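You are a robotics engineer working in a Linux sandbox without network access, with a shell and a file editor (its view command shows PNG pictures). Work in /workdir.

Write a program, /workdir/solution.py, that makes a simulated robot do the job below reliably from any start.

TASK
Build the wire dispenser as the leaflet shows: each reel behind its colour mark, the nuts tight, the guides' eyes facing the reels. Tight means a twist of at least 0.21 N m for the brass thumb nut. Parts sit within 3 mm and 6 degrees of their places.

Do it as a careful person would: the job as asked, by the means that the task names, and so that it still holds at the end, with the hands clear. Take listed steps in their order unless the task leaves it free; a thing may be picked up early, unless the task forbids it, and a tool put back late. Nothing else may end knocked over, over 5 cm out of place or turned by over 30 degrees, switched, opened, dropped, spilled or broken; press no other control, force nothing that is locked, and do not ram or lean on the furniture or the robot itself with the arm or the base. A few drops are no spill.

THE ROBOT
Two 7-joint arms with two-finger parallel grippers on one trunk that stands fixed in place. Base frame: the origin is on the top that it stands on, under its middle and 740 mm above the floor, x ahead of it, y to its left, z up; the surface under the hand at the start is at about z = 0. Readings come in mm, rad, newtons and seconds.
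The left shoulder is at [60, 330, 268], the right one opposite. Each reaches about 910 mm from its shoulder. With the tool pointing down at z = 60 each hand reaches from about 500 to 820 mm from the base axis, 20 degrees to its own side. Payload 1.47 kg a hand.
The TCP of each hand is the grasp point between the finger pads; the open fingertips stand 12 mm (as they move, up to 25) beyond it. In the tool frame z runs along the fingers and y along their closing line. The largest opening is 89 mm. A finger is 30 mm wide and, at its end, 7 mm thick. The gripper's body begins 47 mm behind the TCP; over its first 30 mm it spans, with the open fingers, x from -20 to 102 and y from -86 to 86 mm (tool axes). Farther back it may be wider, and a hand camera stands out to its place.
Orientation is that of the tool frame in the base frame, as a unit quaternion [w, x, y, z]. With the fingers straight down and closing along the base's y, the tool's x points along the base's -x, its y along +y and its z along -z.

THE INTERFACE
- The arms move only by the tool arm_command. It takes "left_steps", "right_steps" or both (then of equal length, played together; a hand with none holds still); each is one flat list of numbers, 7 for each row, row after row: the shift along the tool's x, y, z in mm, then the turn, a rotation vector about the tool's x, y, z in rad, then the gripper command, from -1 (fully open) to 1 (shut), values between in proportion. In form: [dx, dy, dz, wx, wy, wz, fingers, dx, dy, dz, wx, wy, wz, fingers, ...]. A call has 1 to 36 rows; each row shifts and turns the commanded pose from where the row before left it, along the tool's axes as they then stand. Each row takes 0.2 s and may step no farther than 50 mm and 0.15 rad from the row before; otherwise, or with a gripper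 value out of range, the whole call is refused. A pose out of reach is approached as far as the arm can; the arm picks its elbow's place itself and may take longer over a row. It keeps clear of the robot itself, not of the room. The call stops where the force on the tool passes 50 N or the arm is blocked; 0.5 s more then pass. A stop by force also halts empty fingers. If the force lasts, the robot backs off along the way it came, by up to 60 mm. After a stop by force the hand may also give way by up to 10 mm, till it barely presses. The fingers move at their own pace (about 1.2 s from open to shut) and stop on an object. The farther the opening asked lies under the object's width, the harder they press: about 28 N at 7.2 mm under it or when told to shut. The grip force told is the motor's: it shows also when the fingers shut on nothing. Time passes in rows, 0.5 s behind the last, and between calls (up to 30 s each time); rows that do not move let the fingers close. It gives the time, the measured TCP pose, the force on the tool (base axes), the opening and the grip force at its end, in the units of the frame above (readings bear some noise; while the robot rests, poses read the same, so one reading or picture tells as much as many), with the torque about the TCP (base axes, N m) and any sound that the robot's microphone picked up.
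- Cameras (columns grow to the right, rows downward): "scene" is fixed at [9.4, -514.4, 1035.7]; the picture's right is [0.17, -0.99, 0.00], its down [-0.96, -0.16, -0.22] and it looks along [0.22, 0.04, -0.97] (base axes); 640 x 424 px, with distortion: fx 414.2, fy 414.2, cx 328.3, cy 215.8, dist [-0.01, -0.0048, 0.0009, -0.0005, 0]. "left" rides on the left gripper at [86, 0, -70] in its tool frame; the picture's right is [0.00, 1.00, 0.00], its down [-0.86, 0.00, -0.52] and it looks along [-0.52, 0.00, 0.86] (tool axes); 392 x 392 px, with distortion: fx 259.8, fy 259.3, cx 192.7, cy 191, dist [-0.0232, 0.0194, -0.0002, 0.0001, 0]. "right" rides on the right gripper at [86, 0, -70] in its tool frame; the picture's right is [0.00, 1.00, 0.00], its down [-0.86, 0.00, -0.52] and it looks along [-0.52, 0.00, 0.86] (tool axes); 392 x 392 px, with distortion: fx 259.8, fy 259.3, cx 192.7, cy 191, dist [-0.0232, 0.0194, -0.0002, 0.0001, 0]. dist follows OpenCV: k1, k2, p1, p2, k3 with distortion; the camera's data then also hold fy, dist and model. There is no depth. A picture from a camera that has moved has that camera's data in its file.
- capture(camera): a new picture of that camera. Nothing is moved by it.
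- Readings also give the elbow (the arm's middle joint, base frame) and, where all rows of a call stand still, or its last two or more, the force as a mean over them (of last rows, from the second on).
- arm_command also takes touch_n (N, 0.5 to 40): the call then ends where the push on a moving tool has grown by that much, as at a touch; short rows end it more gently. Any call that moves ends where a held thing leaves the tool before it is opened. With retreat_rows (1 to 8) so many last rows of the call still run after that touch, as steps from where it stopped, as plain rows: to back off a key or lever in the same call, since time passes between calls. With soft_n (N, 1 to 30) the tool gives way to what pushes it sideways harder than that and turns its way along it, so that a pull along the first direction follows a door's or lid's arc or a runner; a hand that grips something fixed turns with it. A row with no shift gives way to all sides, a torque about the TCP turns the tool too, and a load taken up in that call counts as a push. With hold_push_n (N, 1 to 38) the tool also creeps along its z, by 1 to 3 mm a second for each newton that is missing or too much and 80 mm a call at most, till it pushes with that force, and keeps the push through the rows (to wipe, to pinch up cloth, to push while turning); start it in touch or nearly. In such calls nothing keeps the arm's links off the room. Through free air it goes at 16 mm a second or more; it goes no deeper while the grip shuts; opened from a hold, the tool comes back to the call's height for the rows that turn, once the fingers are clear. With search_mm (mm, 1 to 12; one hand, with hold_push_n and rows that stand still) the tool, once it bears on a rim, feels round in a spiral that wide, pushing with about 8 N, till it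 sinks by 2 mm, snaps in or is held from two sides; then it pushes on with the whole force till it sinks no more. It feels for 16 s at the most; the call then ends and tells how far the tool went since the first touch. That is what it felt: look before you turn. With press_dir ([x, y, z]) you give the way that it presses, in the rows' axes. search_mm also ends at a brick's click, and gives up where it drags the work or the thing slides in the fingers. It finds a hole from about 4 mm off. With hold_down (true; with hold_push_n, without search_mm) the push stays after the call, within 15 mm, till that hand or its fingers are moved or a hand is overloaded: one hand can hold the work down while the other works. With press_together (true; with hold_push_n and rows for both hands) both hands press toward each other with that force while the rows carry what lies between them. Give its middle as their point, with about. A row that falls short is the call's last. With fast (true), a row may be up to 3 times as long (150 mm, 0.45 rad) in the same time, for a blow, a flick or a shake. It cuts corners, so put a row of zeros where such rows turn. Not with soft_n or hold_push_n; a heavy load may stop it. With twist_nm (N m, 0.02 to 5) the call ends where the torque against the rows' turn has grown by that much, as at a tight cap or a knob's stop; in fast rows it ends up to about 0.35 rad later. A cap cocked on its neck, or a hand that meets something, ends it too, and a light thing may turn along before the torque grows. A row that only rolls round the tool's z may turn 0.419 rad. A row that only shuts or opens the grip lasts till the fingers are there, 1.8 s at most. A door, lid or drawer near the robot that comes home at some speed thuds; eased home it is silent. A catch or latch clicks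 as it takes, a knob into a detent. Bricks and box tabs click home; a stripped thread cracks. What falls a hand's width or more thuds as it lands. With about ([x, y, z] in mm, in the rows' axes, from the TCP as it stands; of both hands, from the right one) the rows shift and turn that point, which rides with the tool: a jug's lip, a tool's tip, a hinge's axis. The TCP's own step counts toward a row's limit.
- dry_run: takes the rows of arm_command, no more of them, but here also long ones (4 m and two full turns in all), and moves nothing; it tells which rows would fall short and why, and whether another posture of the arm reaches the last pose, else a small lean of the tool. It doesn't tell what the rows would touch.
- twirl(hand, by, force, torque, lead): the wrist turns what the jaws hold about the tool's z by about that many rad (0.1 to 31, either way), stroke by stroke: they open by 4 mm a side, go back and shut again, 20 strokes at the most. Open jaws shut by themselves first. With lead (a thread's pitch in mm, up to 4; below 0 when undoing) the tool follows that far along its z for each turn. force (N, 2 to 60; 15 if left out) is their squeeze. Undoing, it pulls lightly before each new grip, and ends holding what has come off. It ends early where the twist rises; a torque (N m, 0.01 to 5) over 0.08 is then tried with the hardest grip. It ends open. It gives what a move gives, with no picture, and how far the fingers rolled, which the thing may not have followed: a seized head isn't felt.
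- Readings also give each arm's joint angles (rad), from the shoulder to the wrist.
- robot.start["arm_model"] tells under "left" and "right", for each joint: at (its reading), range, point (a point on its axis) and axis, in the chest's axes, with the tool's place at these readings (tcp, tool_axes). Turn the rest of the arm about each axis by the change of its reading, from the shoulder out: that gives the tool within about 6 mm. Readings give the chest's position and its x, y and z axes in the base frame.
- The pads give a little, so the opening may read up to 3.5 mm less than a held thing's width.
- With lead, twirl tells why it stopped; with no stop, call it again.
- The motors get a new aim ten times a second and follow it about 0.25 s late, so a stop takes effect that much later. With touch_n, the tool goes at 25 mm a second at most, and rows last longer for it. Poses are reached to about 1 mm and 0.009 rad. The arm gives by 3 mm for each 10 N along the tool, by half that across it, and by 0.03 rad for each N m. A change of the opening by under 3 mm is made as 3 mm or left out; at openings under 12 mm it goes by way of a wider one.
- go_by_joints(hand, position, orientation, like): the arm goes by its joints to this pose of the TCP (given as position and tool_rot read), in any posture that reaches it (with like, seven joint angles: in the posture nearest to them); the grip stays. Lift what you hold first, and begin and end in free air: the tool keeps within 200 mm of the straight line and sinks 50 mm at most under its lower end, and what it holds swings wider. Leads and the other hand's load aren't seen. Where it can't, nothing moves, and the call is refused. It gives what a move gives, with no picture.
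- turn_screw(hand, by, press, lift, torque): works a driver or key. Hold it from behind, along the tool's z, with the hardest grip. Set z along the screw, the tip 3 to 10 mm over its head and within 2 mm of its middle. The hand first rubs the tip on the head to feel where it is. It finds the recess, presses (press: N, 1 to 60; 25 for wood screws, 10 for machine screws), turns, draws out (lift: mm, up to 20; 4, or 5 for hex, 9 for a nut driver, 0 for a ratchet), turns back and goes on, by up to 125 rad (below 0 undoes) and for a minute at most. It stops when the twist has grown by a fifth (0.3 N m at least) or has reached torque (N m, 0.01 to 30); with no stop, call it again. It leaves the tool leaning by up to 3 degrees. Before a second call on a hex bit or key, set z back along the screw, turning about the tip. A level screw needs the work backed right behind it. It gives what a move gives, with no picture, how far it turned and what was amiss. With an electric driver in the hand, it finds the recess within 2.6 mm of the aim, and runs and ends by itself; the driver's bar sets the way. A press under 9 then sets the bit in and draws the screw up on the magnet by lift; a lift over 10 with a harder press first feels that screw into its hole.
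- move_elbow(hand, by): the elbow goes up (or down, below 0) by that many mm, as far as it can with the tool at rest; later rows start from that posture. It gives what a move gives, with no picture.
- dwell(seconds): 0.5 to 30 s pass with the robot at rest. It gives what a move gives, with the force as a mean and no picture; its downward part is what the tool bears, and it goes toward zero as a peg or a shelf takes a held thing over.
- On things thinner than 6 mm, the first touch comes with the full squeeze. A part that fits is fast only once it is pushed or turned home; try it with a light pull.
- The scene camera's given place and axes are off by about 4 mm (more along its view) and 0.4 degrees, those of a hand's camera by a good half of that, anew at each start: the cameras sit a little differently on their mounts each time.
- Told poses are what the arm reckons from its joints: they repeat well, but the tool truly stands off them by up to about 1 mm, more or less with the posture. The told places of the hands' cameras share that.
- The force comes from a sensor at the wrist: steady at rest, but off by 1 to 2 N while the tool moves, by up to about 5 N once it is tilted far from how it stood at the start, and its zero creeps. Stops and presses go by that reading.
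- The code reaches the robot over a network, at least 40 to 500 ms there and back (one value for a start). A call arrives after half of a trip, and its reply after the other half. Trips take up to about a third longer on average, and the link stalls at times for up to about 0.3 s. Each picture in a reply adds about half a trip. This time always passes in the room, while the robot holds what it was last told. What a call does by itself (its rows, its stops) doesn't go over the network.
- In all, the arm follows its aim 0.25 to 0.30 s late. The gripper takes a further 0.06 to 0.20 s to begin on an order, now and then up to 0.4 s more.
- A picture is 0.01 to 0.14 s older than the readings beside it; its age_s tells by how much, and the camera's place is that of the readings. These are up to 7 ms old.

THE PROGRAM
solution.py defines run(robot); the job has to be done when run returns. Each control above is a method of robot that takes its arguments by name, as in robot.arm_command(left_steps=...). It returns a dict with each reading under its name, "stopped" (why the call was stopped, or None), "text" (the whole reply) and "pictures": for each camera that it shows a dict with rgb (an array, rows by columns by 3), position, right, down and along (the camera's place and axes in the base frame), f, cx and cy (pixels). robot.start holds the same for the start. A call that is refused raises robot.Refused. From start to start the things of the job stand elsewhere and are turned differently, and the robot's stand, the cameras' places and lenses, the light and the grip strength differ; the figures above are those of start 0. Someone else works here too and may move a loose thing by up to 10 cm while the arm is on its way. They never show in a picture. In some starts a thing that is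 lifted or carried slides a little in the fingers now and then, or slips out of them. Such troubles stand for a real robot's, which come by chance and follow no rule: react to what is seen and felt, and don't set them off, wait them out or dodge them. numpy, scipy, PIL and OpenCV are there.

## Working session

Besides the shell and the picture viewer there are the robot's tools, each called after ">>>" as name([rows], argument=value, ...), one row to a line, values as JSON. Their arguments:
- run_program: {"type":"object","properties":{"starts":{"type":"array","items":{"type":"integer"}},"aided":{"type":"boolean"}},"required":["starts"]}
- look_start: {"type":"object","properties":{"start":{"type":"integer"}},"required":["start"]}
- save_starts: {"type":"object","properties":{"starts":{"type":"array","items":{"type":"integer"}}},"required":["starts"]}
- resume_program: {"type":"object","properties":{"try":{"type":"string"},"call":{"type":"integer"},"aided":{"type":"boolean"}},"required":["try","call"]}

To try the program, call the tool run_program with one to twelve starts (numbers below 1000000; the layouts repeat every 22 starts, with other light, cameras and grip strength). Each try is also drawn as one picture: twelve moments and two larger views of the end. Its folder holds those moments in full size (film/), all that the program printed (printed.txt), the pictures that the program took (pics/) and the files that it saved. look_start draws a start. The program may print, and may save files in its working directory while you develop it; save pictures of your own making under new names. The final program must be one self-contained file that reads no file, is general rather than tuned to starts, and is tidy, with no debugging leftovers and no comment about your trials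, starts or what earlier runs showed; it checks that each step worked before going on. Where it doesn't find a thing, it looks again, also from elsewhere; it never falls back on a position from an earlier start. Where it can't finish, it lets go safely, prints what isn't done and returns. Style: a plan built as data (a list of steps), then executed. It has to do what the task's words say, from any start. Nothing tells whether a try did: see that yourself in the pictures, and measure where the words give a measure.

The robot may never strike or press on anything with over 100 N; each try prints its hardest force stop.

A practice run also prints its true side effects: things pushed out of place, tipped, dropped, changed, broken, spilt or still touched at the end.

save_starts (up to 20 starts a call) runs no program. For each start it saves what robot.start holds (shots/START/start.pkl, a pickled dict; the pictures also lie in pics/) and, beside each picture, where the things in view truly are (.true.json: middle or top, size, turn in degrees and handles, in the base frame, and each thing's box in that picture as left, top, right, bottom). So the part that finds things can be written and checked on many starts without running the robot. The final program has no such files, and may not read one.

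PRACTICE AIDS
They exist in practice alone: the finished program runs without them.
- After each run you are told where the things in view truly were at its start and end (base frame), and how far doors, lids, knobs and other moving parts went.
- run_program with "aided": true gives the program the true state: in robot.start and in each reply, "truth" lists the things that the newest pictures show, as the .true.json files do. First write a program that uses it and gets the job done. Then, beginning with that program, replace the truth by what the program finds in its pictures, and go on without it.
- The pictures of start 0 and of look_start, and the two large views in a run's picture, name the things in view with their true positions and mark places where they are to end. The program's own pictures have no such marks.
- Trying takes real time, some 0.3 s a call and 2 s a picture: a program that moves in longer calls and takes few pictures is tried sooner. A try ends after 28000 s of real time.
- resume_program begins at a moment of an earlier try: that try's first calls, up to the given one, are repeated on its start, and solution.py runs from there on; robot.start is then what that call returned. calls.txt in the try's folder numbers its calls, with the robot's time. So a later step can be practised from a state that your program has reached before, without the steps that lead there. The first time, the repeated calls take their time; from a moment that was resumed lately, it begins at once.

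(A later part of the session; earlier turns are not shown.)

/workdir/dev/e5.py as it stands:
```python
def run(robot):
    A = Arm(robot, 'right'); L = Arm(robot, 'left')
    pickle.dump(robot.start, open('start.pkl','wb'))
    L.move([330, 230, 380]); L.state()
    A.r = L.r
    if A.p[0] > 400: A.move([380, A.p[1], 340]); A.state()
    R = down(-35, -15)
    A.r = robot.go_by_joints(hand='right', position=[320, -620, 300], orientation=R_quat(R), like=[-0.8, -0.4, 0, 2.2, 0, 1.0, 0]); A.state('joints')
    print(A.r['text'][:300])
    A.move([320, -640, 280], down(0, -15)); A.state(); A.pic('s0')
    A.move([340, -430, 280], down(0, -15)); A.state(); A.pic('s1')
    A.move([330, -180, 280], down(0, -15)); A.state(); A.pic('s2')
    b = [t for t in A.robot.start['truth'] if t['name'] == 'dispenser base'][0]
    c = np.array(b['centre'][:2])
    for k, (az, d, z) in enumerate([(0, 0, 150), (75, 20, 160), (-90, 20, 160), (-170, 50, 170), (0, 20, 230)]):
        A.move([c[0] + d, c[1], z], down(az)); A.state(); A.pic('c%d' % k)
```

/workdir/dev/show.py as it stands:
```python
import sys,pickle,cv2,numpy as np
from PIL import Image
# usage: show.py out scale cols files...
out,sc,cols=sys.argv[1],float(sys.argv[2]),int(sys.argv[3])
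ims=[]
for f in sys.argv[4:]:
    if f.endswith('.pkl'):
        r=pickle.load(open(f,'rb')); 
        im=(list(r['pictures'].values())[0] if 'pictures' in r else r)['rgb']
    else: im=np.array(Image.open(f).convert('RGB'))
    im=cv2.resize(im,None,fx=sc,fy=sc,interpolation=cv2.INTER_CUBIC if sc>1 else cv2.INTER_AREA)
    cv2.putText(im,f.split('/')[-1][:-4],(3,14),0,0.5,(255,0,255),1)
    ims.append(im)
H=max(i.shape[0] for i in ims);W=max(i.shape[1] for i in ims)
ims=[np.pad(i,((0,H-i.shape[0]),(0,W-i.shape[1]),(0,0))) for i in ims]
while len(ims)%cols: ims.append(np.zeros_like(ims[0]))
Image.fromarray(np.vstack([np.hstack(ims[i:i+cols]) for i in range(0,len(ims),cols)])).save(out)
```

>>> run_program(starts=[2,8,20], aided=true)

```text
start 2: the program ran to its end; ended at 42 s after 19 calls; force stops 0; side effects: none; picture: runs/008_start2/film.png
truly, at the start (base frame, mm): dispenser base middle [262.0, -466.0, 46.0], turned -85.0 degrees; brake hub middle [418.0, -421.0, 9.0], turned -175.0 degrees; yellow wire reel middle [314.0, -252.0, 23.0], turned -176.0 degrees; clamp hub middle [191.0, -669.0, 9.0], turned 167.0 degrees; wire guide middle [368.0, -458.0, 30.0], turned -90.0 degrees; brake hub middle [410.0, -285.0, 9.0], turned -147.0 degrees; white wire reel middle [204.0, -266.0, 23.0], turned -163.0 degrees; clamp hub middle [249.0, -637.0, 9.0], turned 170.0 degrees; wire guide middle [368.0, -510.0, 30.0], turned -90.0 degrees; brake hub middle [335.0, -139.0, 9.0], turned 166.0 degrees; clamp hub middle [326.0, -634.0, 9.0], turned 175.0 degrees; wire guide middle [368.0, -562.0, 30.0], turned -90.0 degrees; brass thumb nut middle [222.0, -729.0, 7.0], turned 157.0 degrees; brass thumb nut middle [287.0, -699.0, 7.0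], turned -179.0 degrees; brass thumb nut middle [425.0, -574.0, 7.0], turned 177.0 degrees; leaflet middle [586.0, -408.0, 133.0], turned -81.0 degrees
truly, at the end (base frame, mm): dispenser base middle [262.0, -466.0, 46.0], turned -85.0 degrees; brake hub middle [418.0, -421.0, 9.0], turned -175.0 degrees; yellow wire reel middle [314.0, -252.0, 23.0], turned -176.0 degrees; clamp hub middle [191.0, -669.0, 9.0], turned 167.0 degrees; wire guide middle [368.0, -458.0, 30.0], turned -90.0 degrees; brake hub middle [410.0, -285.0, 9.0], turned -147.0 degrees; white wire reel middle [204.0, -266.0, 23.0], turned -163.0 degrees; clamp hub middle [249.0, -637.0, 9.0], turned 170.0 degrees; wire guide middle [368.0, -510.0, 30.0], turned -90.0 degrees; brake hub middle [335.0, -139.0, 9.0], turned 166.0 degrees; blue wire reel middle [92.0, -235.0, 23.0], turned -165.0 degrees; clamp hub middle [326.0, -634.0, 9.0], turned 175.0 degrees; wire guide middle [368.0, -562.0, 30.0], turned -90.0 degrees; brass thumb nut middle [222.0, -729.0, 7.0], turned 157.0 degrees; brass thumb nut middle [287.0, -699.0, 7.0], turned -179.0 degrees; brass thumb nut middle [425.0, -574.0, 7.0], turned 177.0 degrees
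 3.2 [330.3 229.8 379.5] [0.0, 0.0, 1.0, 0.0] F [0.0, 0.3, -0.1] T [-0.03, 0.01, -0.01] w 88.8 0.1 q [ 0.616 -0.632 -0.168  2.154 -0.099  1.613 -2.665]
 5.3 [ 379.6 -330.5  340. ] [0.001, 0.0, 1.0, 0.0] F [-0.2, 0.0, 0.0] T [0.01, -0.03, 0.0] w 88.8 0.0 q [ 1.258 -0.923 -0.757  2.169 -0.588  1.709 -2.492]
joints 9.0 [ 319.9 -620.2  299.6] [0.038, 0.945, -0.3, 0.124] F [-0.4, 0.2, -0.2] T [-0.02, -0.07, 0.0] w 88.8 0.1 q [-0.641 -0.515 -0.195  2.384 -0.049  1.009 -0.19 ]
clock: 9.0
left_position: [330.3, 229.8, 379.6]
left_tool_rot: [0.001, 0.0, 1.0, -0.001]
left_contact_force: [0.1, 0.3, 0.1]
left_ft_torque: [-0.04, 0.02, -0.01]
left_grip_width: 88.8
left_grasp_force: 0.0
left_joint angles: [0.616, -0.634, -0.168, 2.155, -0.099, 1.611, -2.665]
left_elbow: [-42.0, 4
 11.0 [ 320.3 -639.1  279.8] [0.002, 0.991, 0.003, 0.131] F [-0.4, 0.6, -0.5] T [-0.06, -0.05, -0.02] w 88.8 0.0 q [-0.464 -0.417 -0.449  2.316  0.03   1.037 -0.913]
 13.8 [ 339.9 -430.2  281.1] [0.002, 0.991, 0.001, 0.131] F [-0.2, 0.1, -0.1] T [0.01, -0.05, 0.01] w 88.8 0.2 q [-0.401 -0.857 -0.012  2.644  0.103  1.114 -0.447]
 17.6 [ 331.4 -181.7  281.4] [-0.004, 0.992, -0.001, 0.129] F [-0.1, 0.2, -0.3] T [-0.02, -0.03, -0.01] w 88.8 0.1 q [-0.159 -0.955  0.552  2.587  0.419  1.189  0.131]
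 21.8 [ 261.8 -465.8  150.2] [0.003, 1.0, -0.002, 0.001] F [-0.1, 0.0, 0.2] T [0.0, -0.01, 0.01] w 88.8 0.0 q [-0.538 -0.763 -0.054  2.901 -0.049  0.998 -0.548]
 25.4 [ 281.5 -465.8  160.2] [-0.002, 0.793, 0.609, 0.0] F [-0.1, 0.1, -0.3] T [0.0, -0.01, 0.01] w 88.8 0.0 q [-0.23  -0.719 -0.319  2.824 -0.243  1.026 -1.656]
 31.2 [ 281.6 -465.5  160.3] [-0.001, 0.708, -0.706, 0.0] F [0.0, 0.0, 0.2] T [0.0, -0.01, 0.0] w 88.8 0.1 q [-0.831 -0.716  0.281  2.829  0.218  1.019  0.838]
 34.8 [ 312.1 -466.   170.6] [0.0, -0.085, 0.996, -0.001] F [-0.1, 0.1, 0.2] T [-0.02, -0.01, 0.01] w 88.8 0.1 q [-1.14  -0.709  0.614  2.721  0.438  1.075  2.103]
 40.9 [ 282.  -465.7  230.5] [-0.001, 1.0, 0.001, 0.0] F [0.2, -0.6, 0.1] T [0.09, 0.02, 0.0] w 88.8 0.1 q [-0.464 -0.764 -0.072  2.665 -0.051  1.241 -0.501]

start 8: the program ran to its end; ended at 31 s after 18 calls; force stops 0; side effects: none; picture: runs/008_start8/film.png
truly, at the start (base frame, mm): dispenser base middle [221.0, -446.0, 46.0], turned -77.0 degrees; brake hub middle [415.0, -512.0, 9.0], turned 174.0 degrees; yellow wire reel middle [377.0, -254.0, 23.0], turned 177.0 degrees; clamp hub middle [82.0, -519.0, 9.0], turned -148.0 degrees; wire guide middle [368.0, -458.0, 30.0], turned -90.0 degrees; brake hub middle [395.0, -406.0, 9.0], turned 172.0 degrees; white wire reel middle [258.0, -259.0, 23.0], turned -173.0 degrees; clamp hub middle [187.0, -620.0, 9.0], turned -156.0 degrees; wire guide middle [368.0, -510.0, 30.0], turned -90.0 degrees; brake hub middle [231.0, -144.0, 9.0], turned 156.0 degrees; blue wire reel middle [157.0, -249.0, 23.0], turned 164.0 degrees; clamp hub middle [308.0, -629.0, 9.0], turned -151.0 degrees; wire guide middle [368.0, -562.0, 30.0], turned -90.0 degrees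; brass thumb nut middle [114.0, -633.0, 7.0], turned 174.0 degrees; brass thumb nut middle [241.0, -688.0, 7.0], turned 159.0 degrees; brass thumb nut middle [299.0, -698.0, 7.0], turned 152.0 degrees
truly, at the end (base frame, mm): dispenser base middle [221.0, -446.0, 46.0], turned -77.0 degrees; brake hub middle [415.0, -512.0, 9.0], turned 174.0 degrees; yellow wire reel middle [377.0, -254.0, 23.0], turned 177.0 degrees; clamp hub middle [82.0, -519.0, 9.0], turned -148.0 degrees; wire guide middle [368.0, -458.0, 30.0], turned -90.0 degrees; brake hub middle [395.0, -406.0, 9.0], turned 172.0 degrees; white wire reel middle [258.0, -259.0, 23.0], turned -173.0 degrees; clamp hub middle [187.0, -620.0, 9.0], turned -156.0 degrees; wire guide middle [368.0, -510.0, 30.0], turned -90.0 degrees; brake hub middle [231.0, -144.0, 9.0], turned 156.0 degrees; blue wire reel middle [157.0, -249.0, 23.0], turned 164.0 degrees; clamp hub middle [308.0, -629.0, 9.0], turned -151.0 degrees; wire guide middle [368.0, -562.0, 30.0], turned -90.0 degrees; brass thumb nut middle [114.0, -633.0, 7.0], turned 174.0 degrees; brass thumb nut middle [241.0, -688.0, 7.0], turned 159.0 degrees; brass thumb nut middle [299.0, -698.0, 7.0], turned 152.0 degrees
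 2.6 [329.9 229.6 379.7] [0.0, 0.0, 1.0, -0.001] F [0.0, -0.1, -0.2] T [0.03, -0.01, 0.0] w 88.9 0.0 q [ 0.375 -0.621 -0.014  2.157 -0.007  1.606 -2.777]
joints 5.4 [ 320.5 -619.9  299.7] [0.04, 0.946, -0.298, 0.122] F [0.0, -0.2, -0.3] T [0.03, 0.0, 0.01] w 88.9 0.0 q [-0.653 -0.511 -0.182  2.382 -0.047  1.012 -0.19 ]
clock: 5.4
left_position: [329.9, 229.7, 379.6]
left_tool_rot: [0.0, 0.0, 1.0, 0.0]
left_contact_force: [0.0, -0.1, -0.1]
left_ft_torque: [0.03, -0.01, 0.01]
left_grip_width: 88.9
left_grasp_force: 0.1
left_joint angles: [0.375, -0.621, -0.014, 2.155, -0.007, 1.606, -2.777]
left_elbow: [-59.1, 378.1
 7.1 [ 319.8 -640.2  279.7] [0.0, 0.991, 0.001, 0.131] F [0.4, -0.1, -0.5] T [0.02, 0.05, 0.0] w 88.9 0.0 q [-0.475 -0.412 -0.443  2.313  0.038  1.038 -0.92 ]
 9.3 [ 340.  -429.7  280.4] [0.001, 0.991, -0.001, 0.132] F [0.1, -0.3, 0.0] T [0.04, 0.01, 0.01] w 88.9 0.1 q [-0.389 -0.86  -0.019  2.649  0.096  1.11  -0.435]
 11.6 [ 329.7 -179.8  281.1] [0.002, 0.991, -0.001, 0.132] F [0.3, -0.3, -0.3] T [0.04, 0.03, 0.01] w 88.9 0.1 q [-0.168 -0.97   0.571  2.587  0.426  1.194  0.134]
 14.2 [ 221.3 -445.2  148.1] [-0.007, 1.0, 0.003, 0.001] F [0.1, -0.1, -0.2] T [0.01, 0.02, 0.0] w 88.9 0.0 q [-0.515 -1.012 -0.127  3.011 -0.105  1.147 -0.545]
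 17.1 [ 241.8 -447.1  160.6] [0.001, 0.794, 0.607, -0.003] F [-0.1, 0.0, 0.1] T [-0.01, -0.02, 0.0] w 88.9 0.1 q [-0.188 -0.977 -0.375  2.93  -0.344  1.176 -1.574]
 22.2 [ 240.4 -445.6  160.2] [-0.002, -0.707, 0.707, -0.001] F [0.5, -0.1, -0.5] T [0.02, 0.08, 0.0] w 88.9 0.0 q [-0.841 -0.965  0.278  2.944  0.244  1.152  0.791]
 25.1 [ 270.7 -446.   170. ] [0.0, -0.086, 0.996, 0.001] F [0.6, -0.4, 0.1] T [0.05, 0.08, 0.0] w 88.9 0.0 q [-1.161 -0.96   0.614  2.831  0.527  1.223  1.995]
 30.4 [ 241.7 -446.2  229.7] [0.001, 1.0, 0.001, 0.003] F [0.3, 0.1, 0.0] T [-0.01, 0.05, 0.0] w 88.9 0.1 q [-0.443 -0.979 -0.099  2.766 -0.082  1.346 -0.482]

start 20: the program ran to its end; ended at 29 s after 18 calls; force stops 0; side effects: none; picture: runs/008_start20/film.png
truly, at the start (base frame, mm): dispenser base middle [215.0, -371.0, 46.0], turned -93.0 degrees; brake hub middle [336.0, -279.0, 9.0], turned -169.0 degrees; yellow wire reel middle [309.0, -186.0, 23.0], turned 171.0 degrees; clamp hub middle [210.0, -538.0, 9.0], turned -172.0 degrees; wire guide middle [368.0, -358.0, 30.0], turned -90.0 degrees; brake hub middle [382.0, -171.0, 9.0], turned -178.0 degrees; white wire reel middle [141.0, -193.0, 23.0], turned 176.0 degrees; clamp hub middle [325.0, -449.0, 9.0], turned 166.0 degrees; wire guide middle [368.0, -410.0, 30.0], turned -90.0 degrees; brake hub middle [315.0, -82.0, 9.0], turned -167.0 degrees; blue wire reel middle [211.0, -32.0, 23.0], turned 149.0 degrees; clamp hub middle [324.0, -538.0, 9.0], turned -179.0 degrees; wire guide middle [368.0, -462.0, 30.0], turned -90.0 degrees; brass thumb nut middle [154.0, -557.0, 7.0], turned 154.0 degrees; brass thumb nut middle [249.0, -626.0, 7.0], turned 171.0 degrees; brass thumb nut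 middle [415.0, -577.0, 7.0], turned 146.0 degrees
truly, at the end (base frame, mm): dispenser base middle [215.0, -371.0, 46.0], turned -93.0 degrees; brake hub middle [336.0, -279.0, 9.0], turned -169.0 degrees; yellow wire reel middle [309.0, -186.0, 23.0], turned 171.0 degrees; clamp hub middle [210.0, -538.0, 9.0], turned -172.0 degrees; wire guide middle [368.0, -358.0, 30.0], turned -90.0 degrees; brake hub middle [382.0, -171.0, 9.0], turned -178.0 degrees; white wire reel middle [141.0, -193.0, 23.0], turned 176.0 degrees; clamp hub middle [325.0, -449.0, 9.0], turned 166.0 degrees; wire guide middle [368.0, -410.0, 30.0], turned -90.0 degrees; brake hub middle [315.0, -82.0, 9.0], turned -167.0 degrees; blue wire reel middle [211.0, -32.0, 23.0], turned 149.0 degrees; clamp hub middle [324.0, -538.0, 9.0], turned -179.0 degrees; wire guide middle [368.0, -462.0, 30.0], turned -90.0 degrees; brass thumb nut middle [154.0, -557.0, 7.0], turned 154.0 degrees; brass thumb nut middle [415.0, -577.0, 7.0], turned 146.0 degrees; leaflet middle [551.0, -279.0, 133.0], turned -98.0 degrees
 2.4 [329.7 230.1 380.5] [-0.001, 0.0, 1.0, -0.001] F [-0.3, 0.0, 0.0] T [0.01, -0.04, 0.01] w 88.8 0.1 q [ 0.623 -0.634 -0.175  2.152 -0.101  1.616 -2.663]
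joints 5.1 [ 319.7 -619.7  300.3] [0.04, 0.945, -0.299, 0.123] F [0.4, -0.2, 0.3] T [0.04, 0.05, 0.0] w 88.8 0.1 q [-0.656 -0.515 -0.182  2.384 -0.044  1.012 -0.194]
clock: 5.1
left_position: [329.7, 230.3, 380.5]
left_tool_rot: [-0.001, 0.001, 1.0, 0.0]
left_contact_force: [-0.1, 0.0, -0.2]
left_ft_torque: [0.0, -0.01, 0.0]
left_grip_width: 88.8
left_grasp_force: 0.0
left_joint angles: [0.623, -0.634, -0.175, 2.152, -0.101, 1.618, -2.665]
left_elbow: [-42.1, 41
 6.7 [ 320.3 -640.2  279.3] [-0.003, 0.991, 0.0, 0.132] F [0.2, -0.1, -0.2] T [0.01, 0.02, 0.01] w 88.8 0.0 q [-0.48  -0.407 -0.44   2.311  0.047  1.04  -0.923]
 8.8 [ 339.6 -429.6  278.5] [0.004, 0.992, 0.002, 0.13] F [0.4, -0.7, 0.1] T [0.1, 0.05, 0.02] w 88.8 0.1 q [-0.394 -0.859 -0.012  2.653  0.094  1.108 -0.44 ]
 10.9 [ 330.7 -179.8  281.8] [0.002, 0.991, -0.001, 0.132] F [0.5, -0.3, 0.2] T [0.03, 0.08, 0.01] w 88.8 0.0 q [-0.168 -0.963  0.567  2.585  0.422  1.192  0.134]
 13.1 [ 214.4 -370.8  148.4] [-0.006, 1.0, 0.002, -0.001] F [0.1, -0.1, -0.2] T [0.0, -0.01, 0.0] w 88.8 0.0 q [-0.328 -1.285  0.058  3.093  0.068  1.339 -0.332]
 15.8 [ 236.2 -371.3  160.4] [0.002, 0.792, 0.61, -0.001] F [0.0, -0.3, 0.2] T [0.04, -0.02, 0.0] w 88.8 0.1 q [ 0.    -1.164 -0.223  3.018 -0.216  1.285 -1.34 ]
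 20.7 [ 234.7 -370.7  160.8] [-0.003, -0.705, 0.709, -0.001] F [0.2, -0.2, -0.1] T [0.02, 0.02, 0.01] w 88.8 0.0 q [-0.684 -1.243  0.445  3.002  0.422  1.368  0.953]
 23.4 [ 265.1 -371.2  169.1] [0.0, -0.086, 0.996, 0.001] F [0.5, -0.2, -0.2] T [0.03, 0.05, 0.0] w 88.8 0.2 q [-0.99  -1.232  0.695  2.89   0.656  1.431  2.142]
 28.4 [ 234.7 -371.1  230.9] [-0.001, 1.0, 0.0, 0.002] F [0.3, -0.3, -0.1] T [0.03, 0.04, 0.01] w 88.8 0.1 q [-0.195 -1.15  -0.026  2.824 -0.023  1.466 -0.204]
```

```bash
cd /workdir; ls runs; d=$(ls -d runs/*|tail -3); python3 dev/show.py tmp/a.png 0.63 8 $(for i in $d; do ls $i/s?.pkl; ls $i/c?.pkl; done)
```

```text
003_start2
004_start0
005_start0
006_start0
007_start0
008_start2
008_start20
008_start8
```

View /workdir/tmp/a.png

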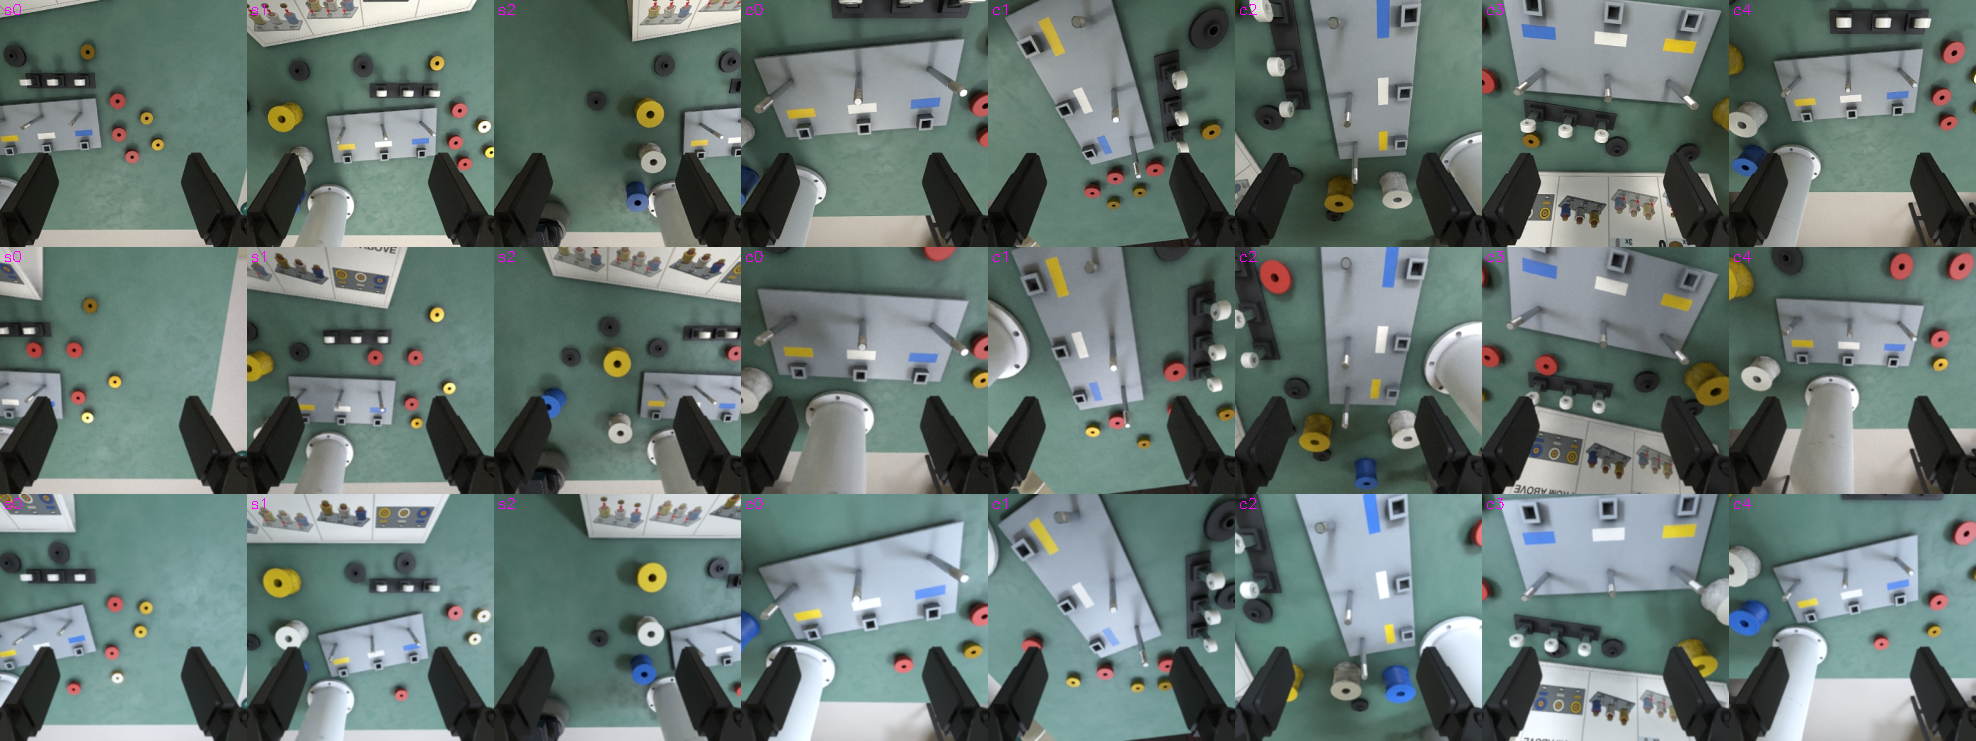

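```bash
cd /workdir; sed -i 's/; [AL].state([^)]*)//g; /print(A.r/d' dev/e5.py; cat dev/lib0.py dev/e5.py > solution.py
```

```text
(no output)
```

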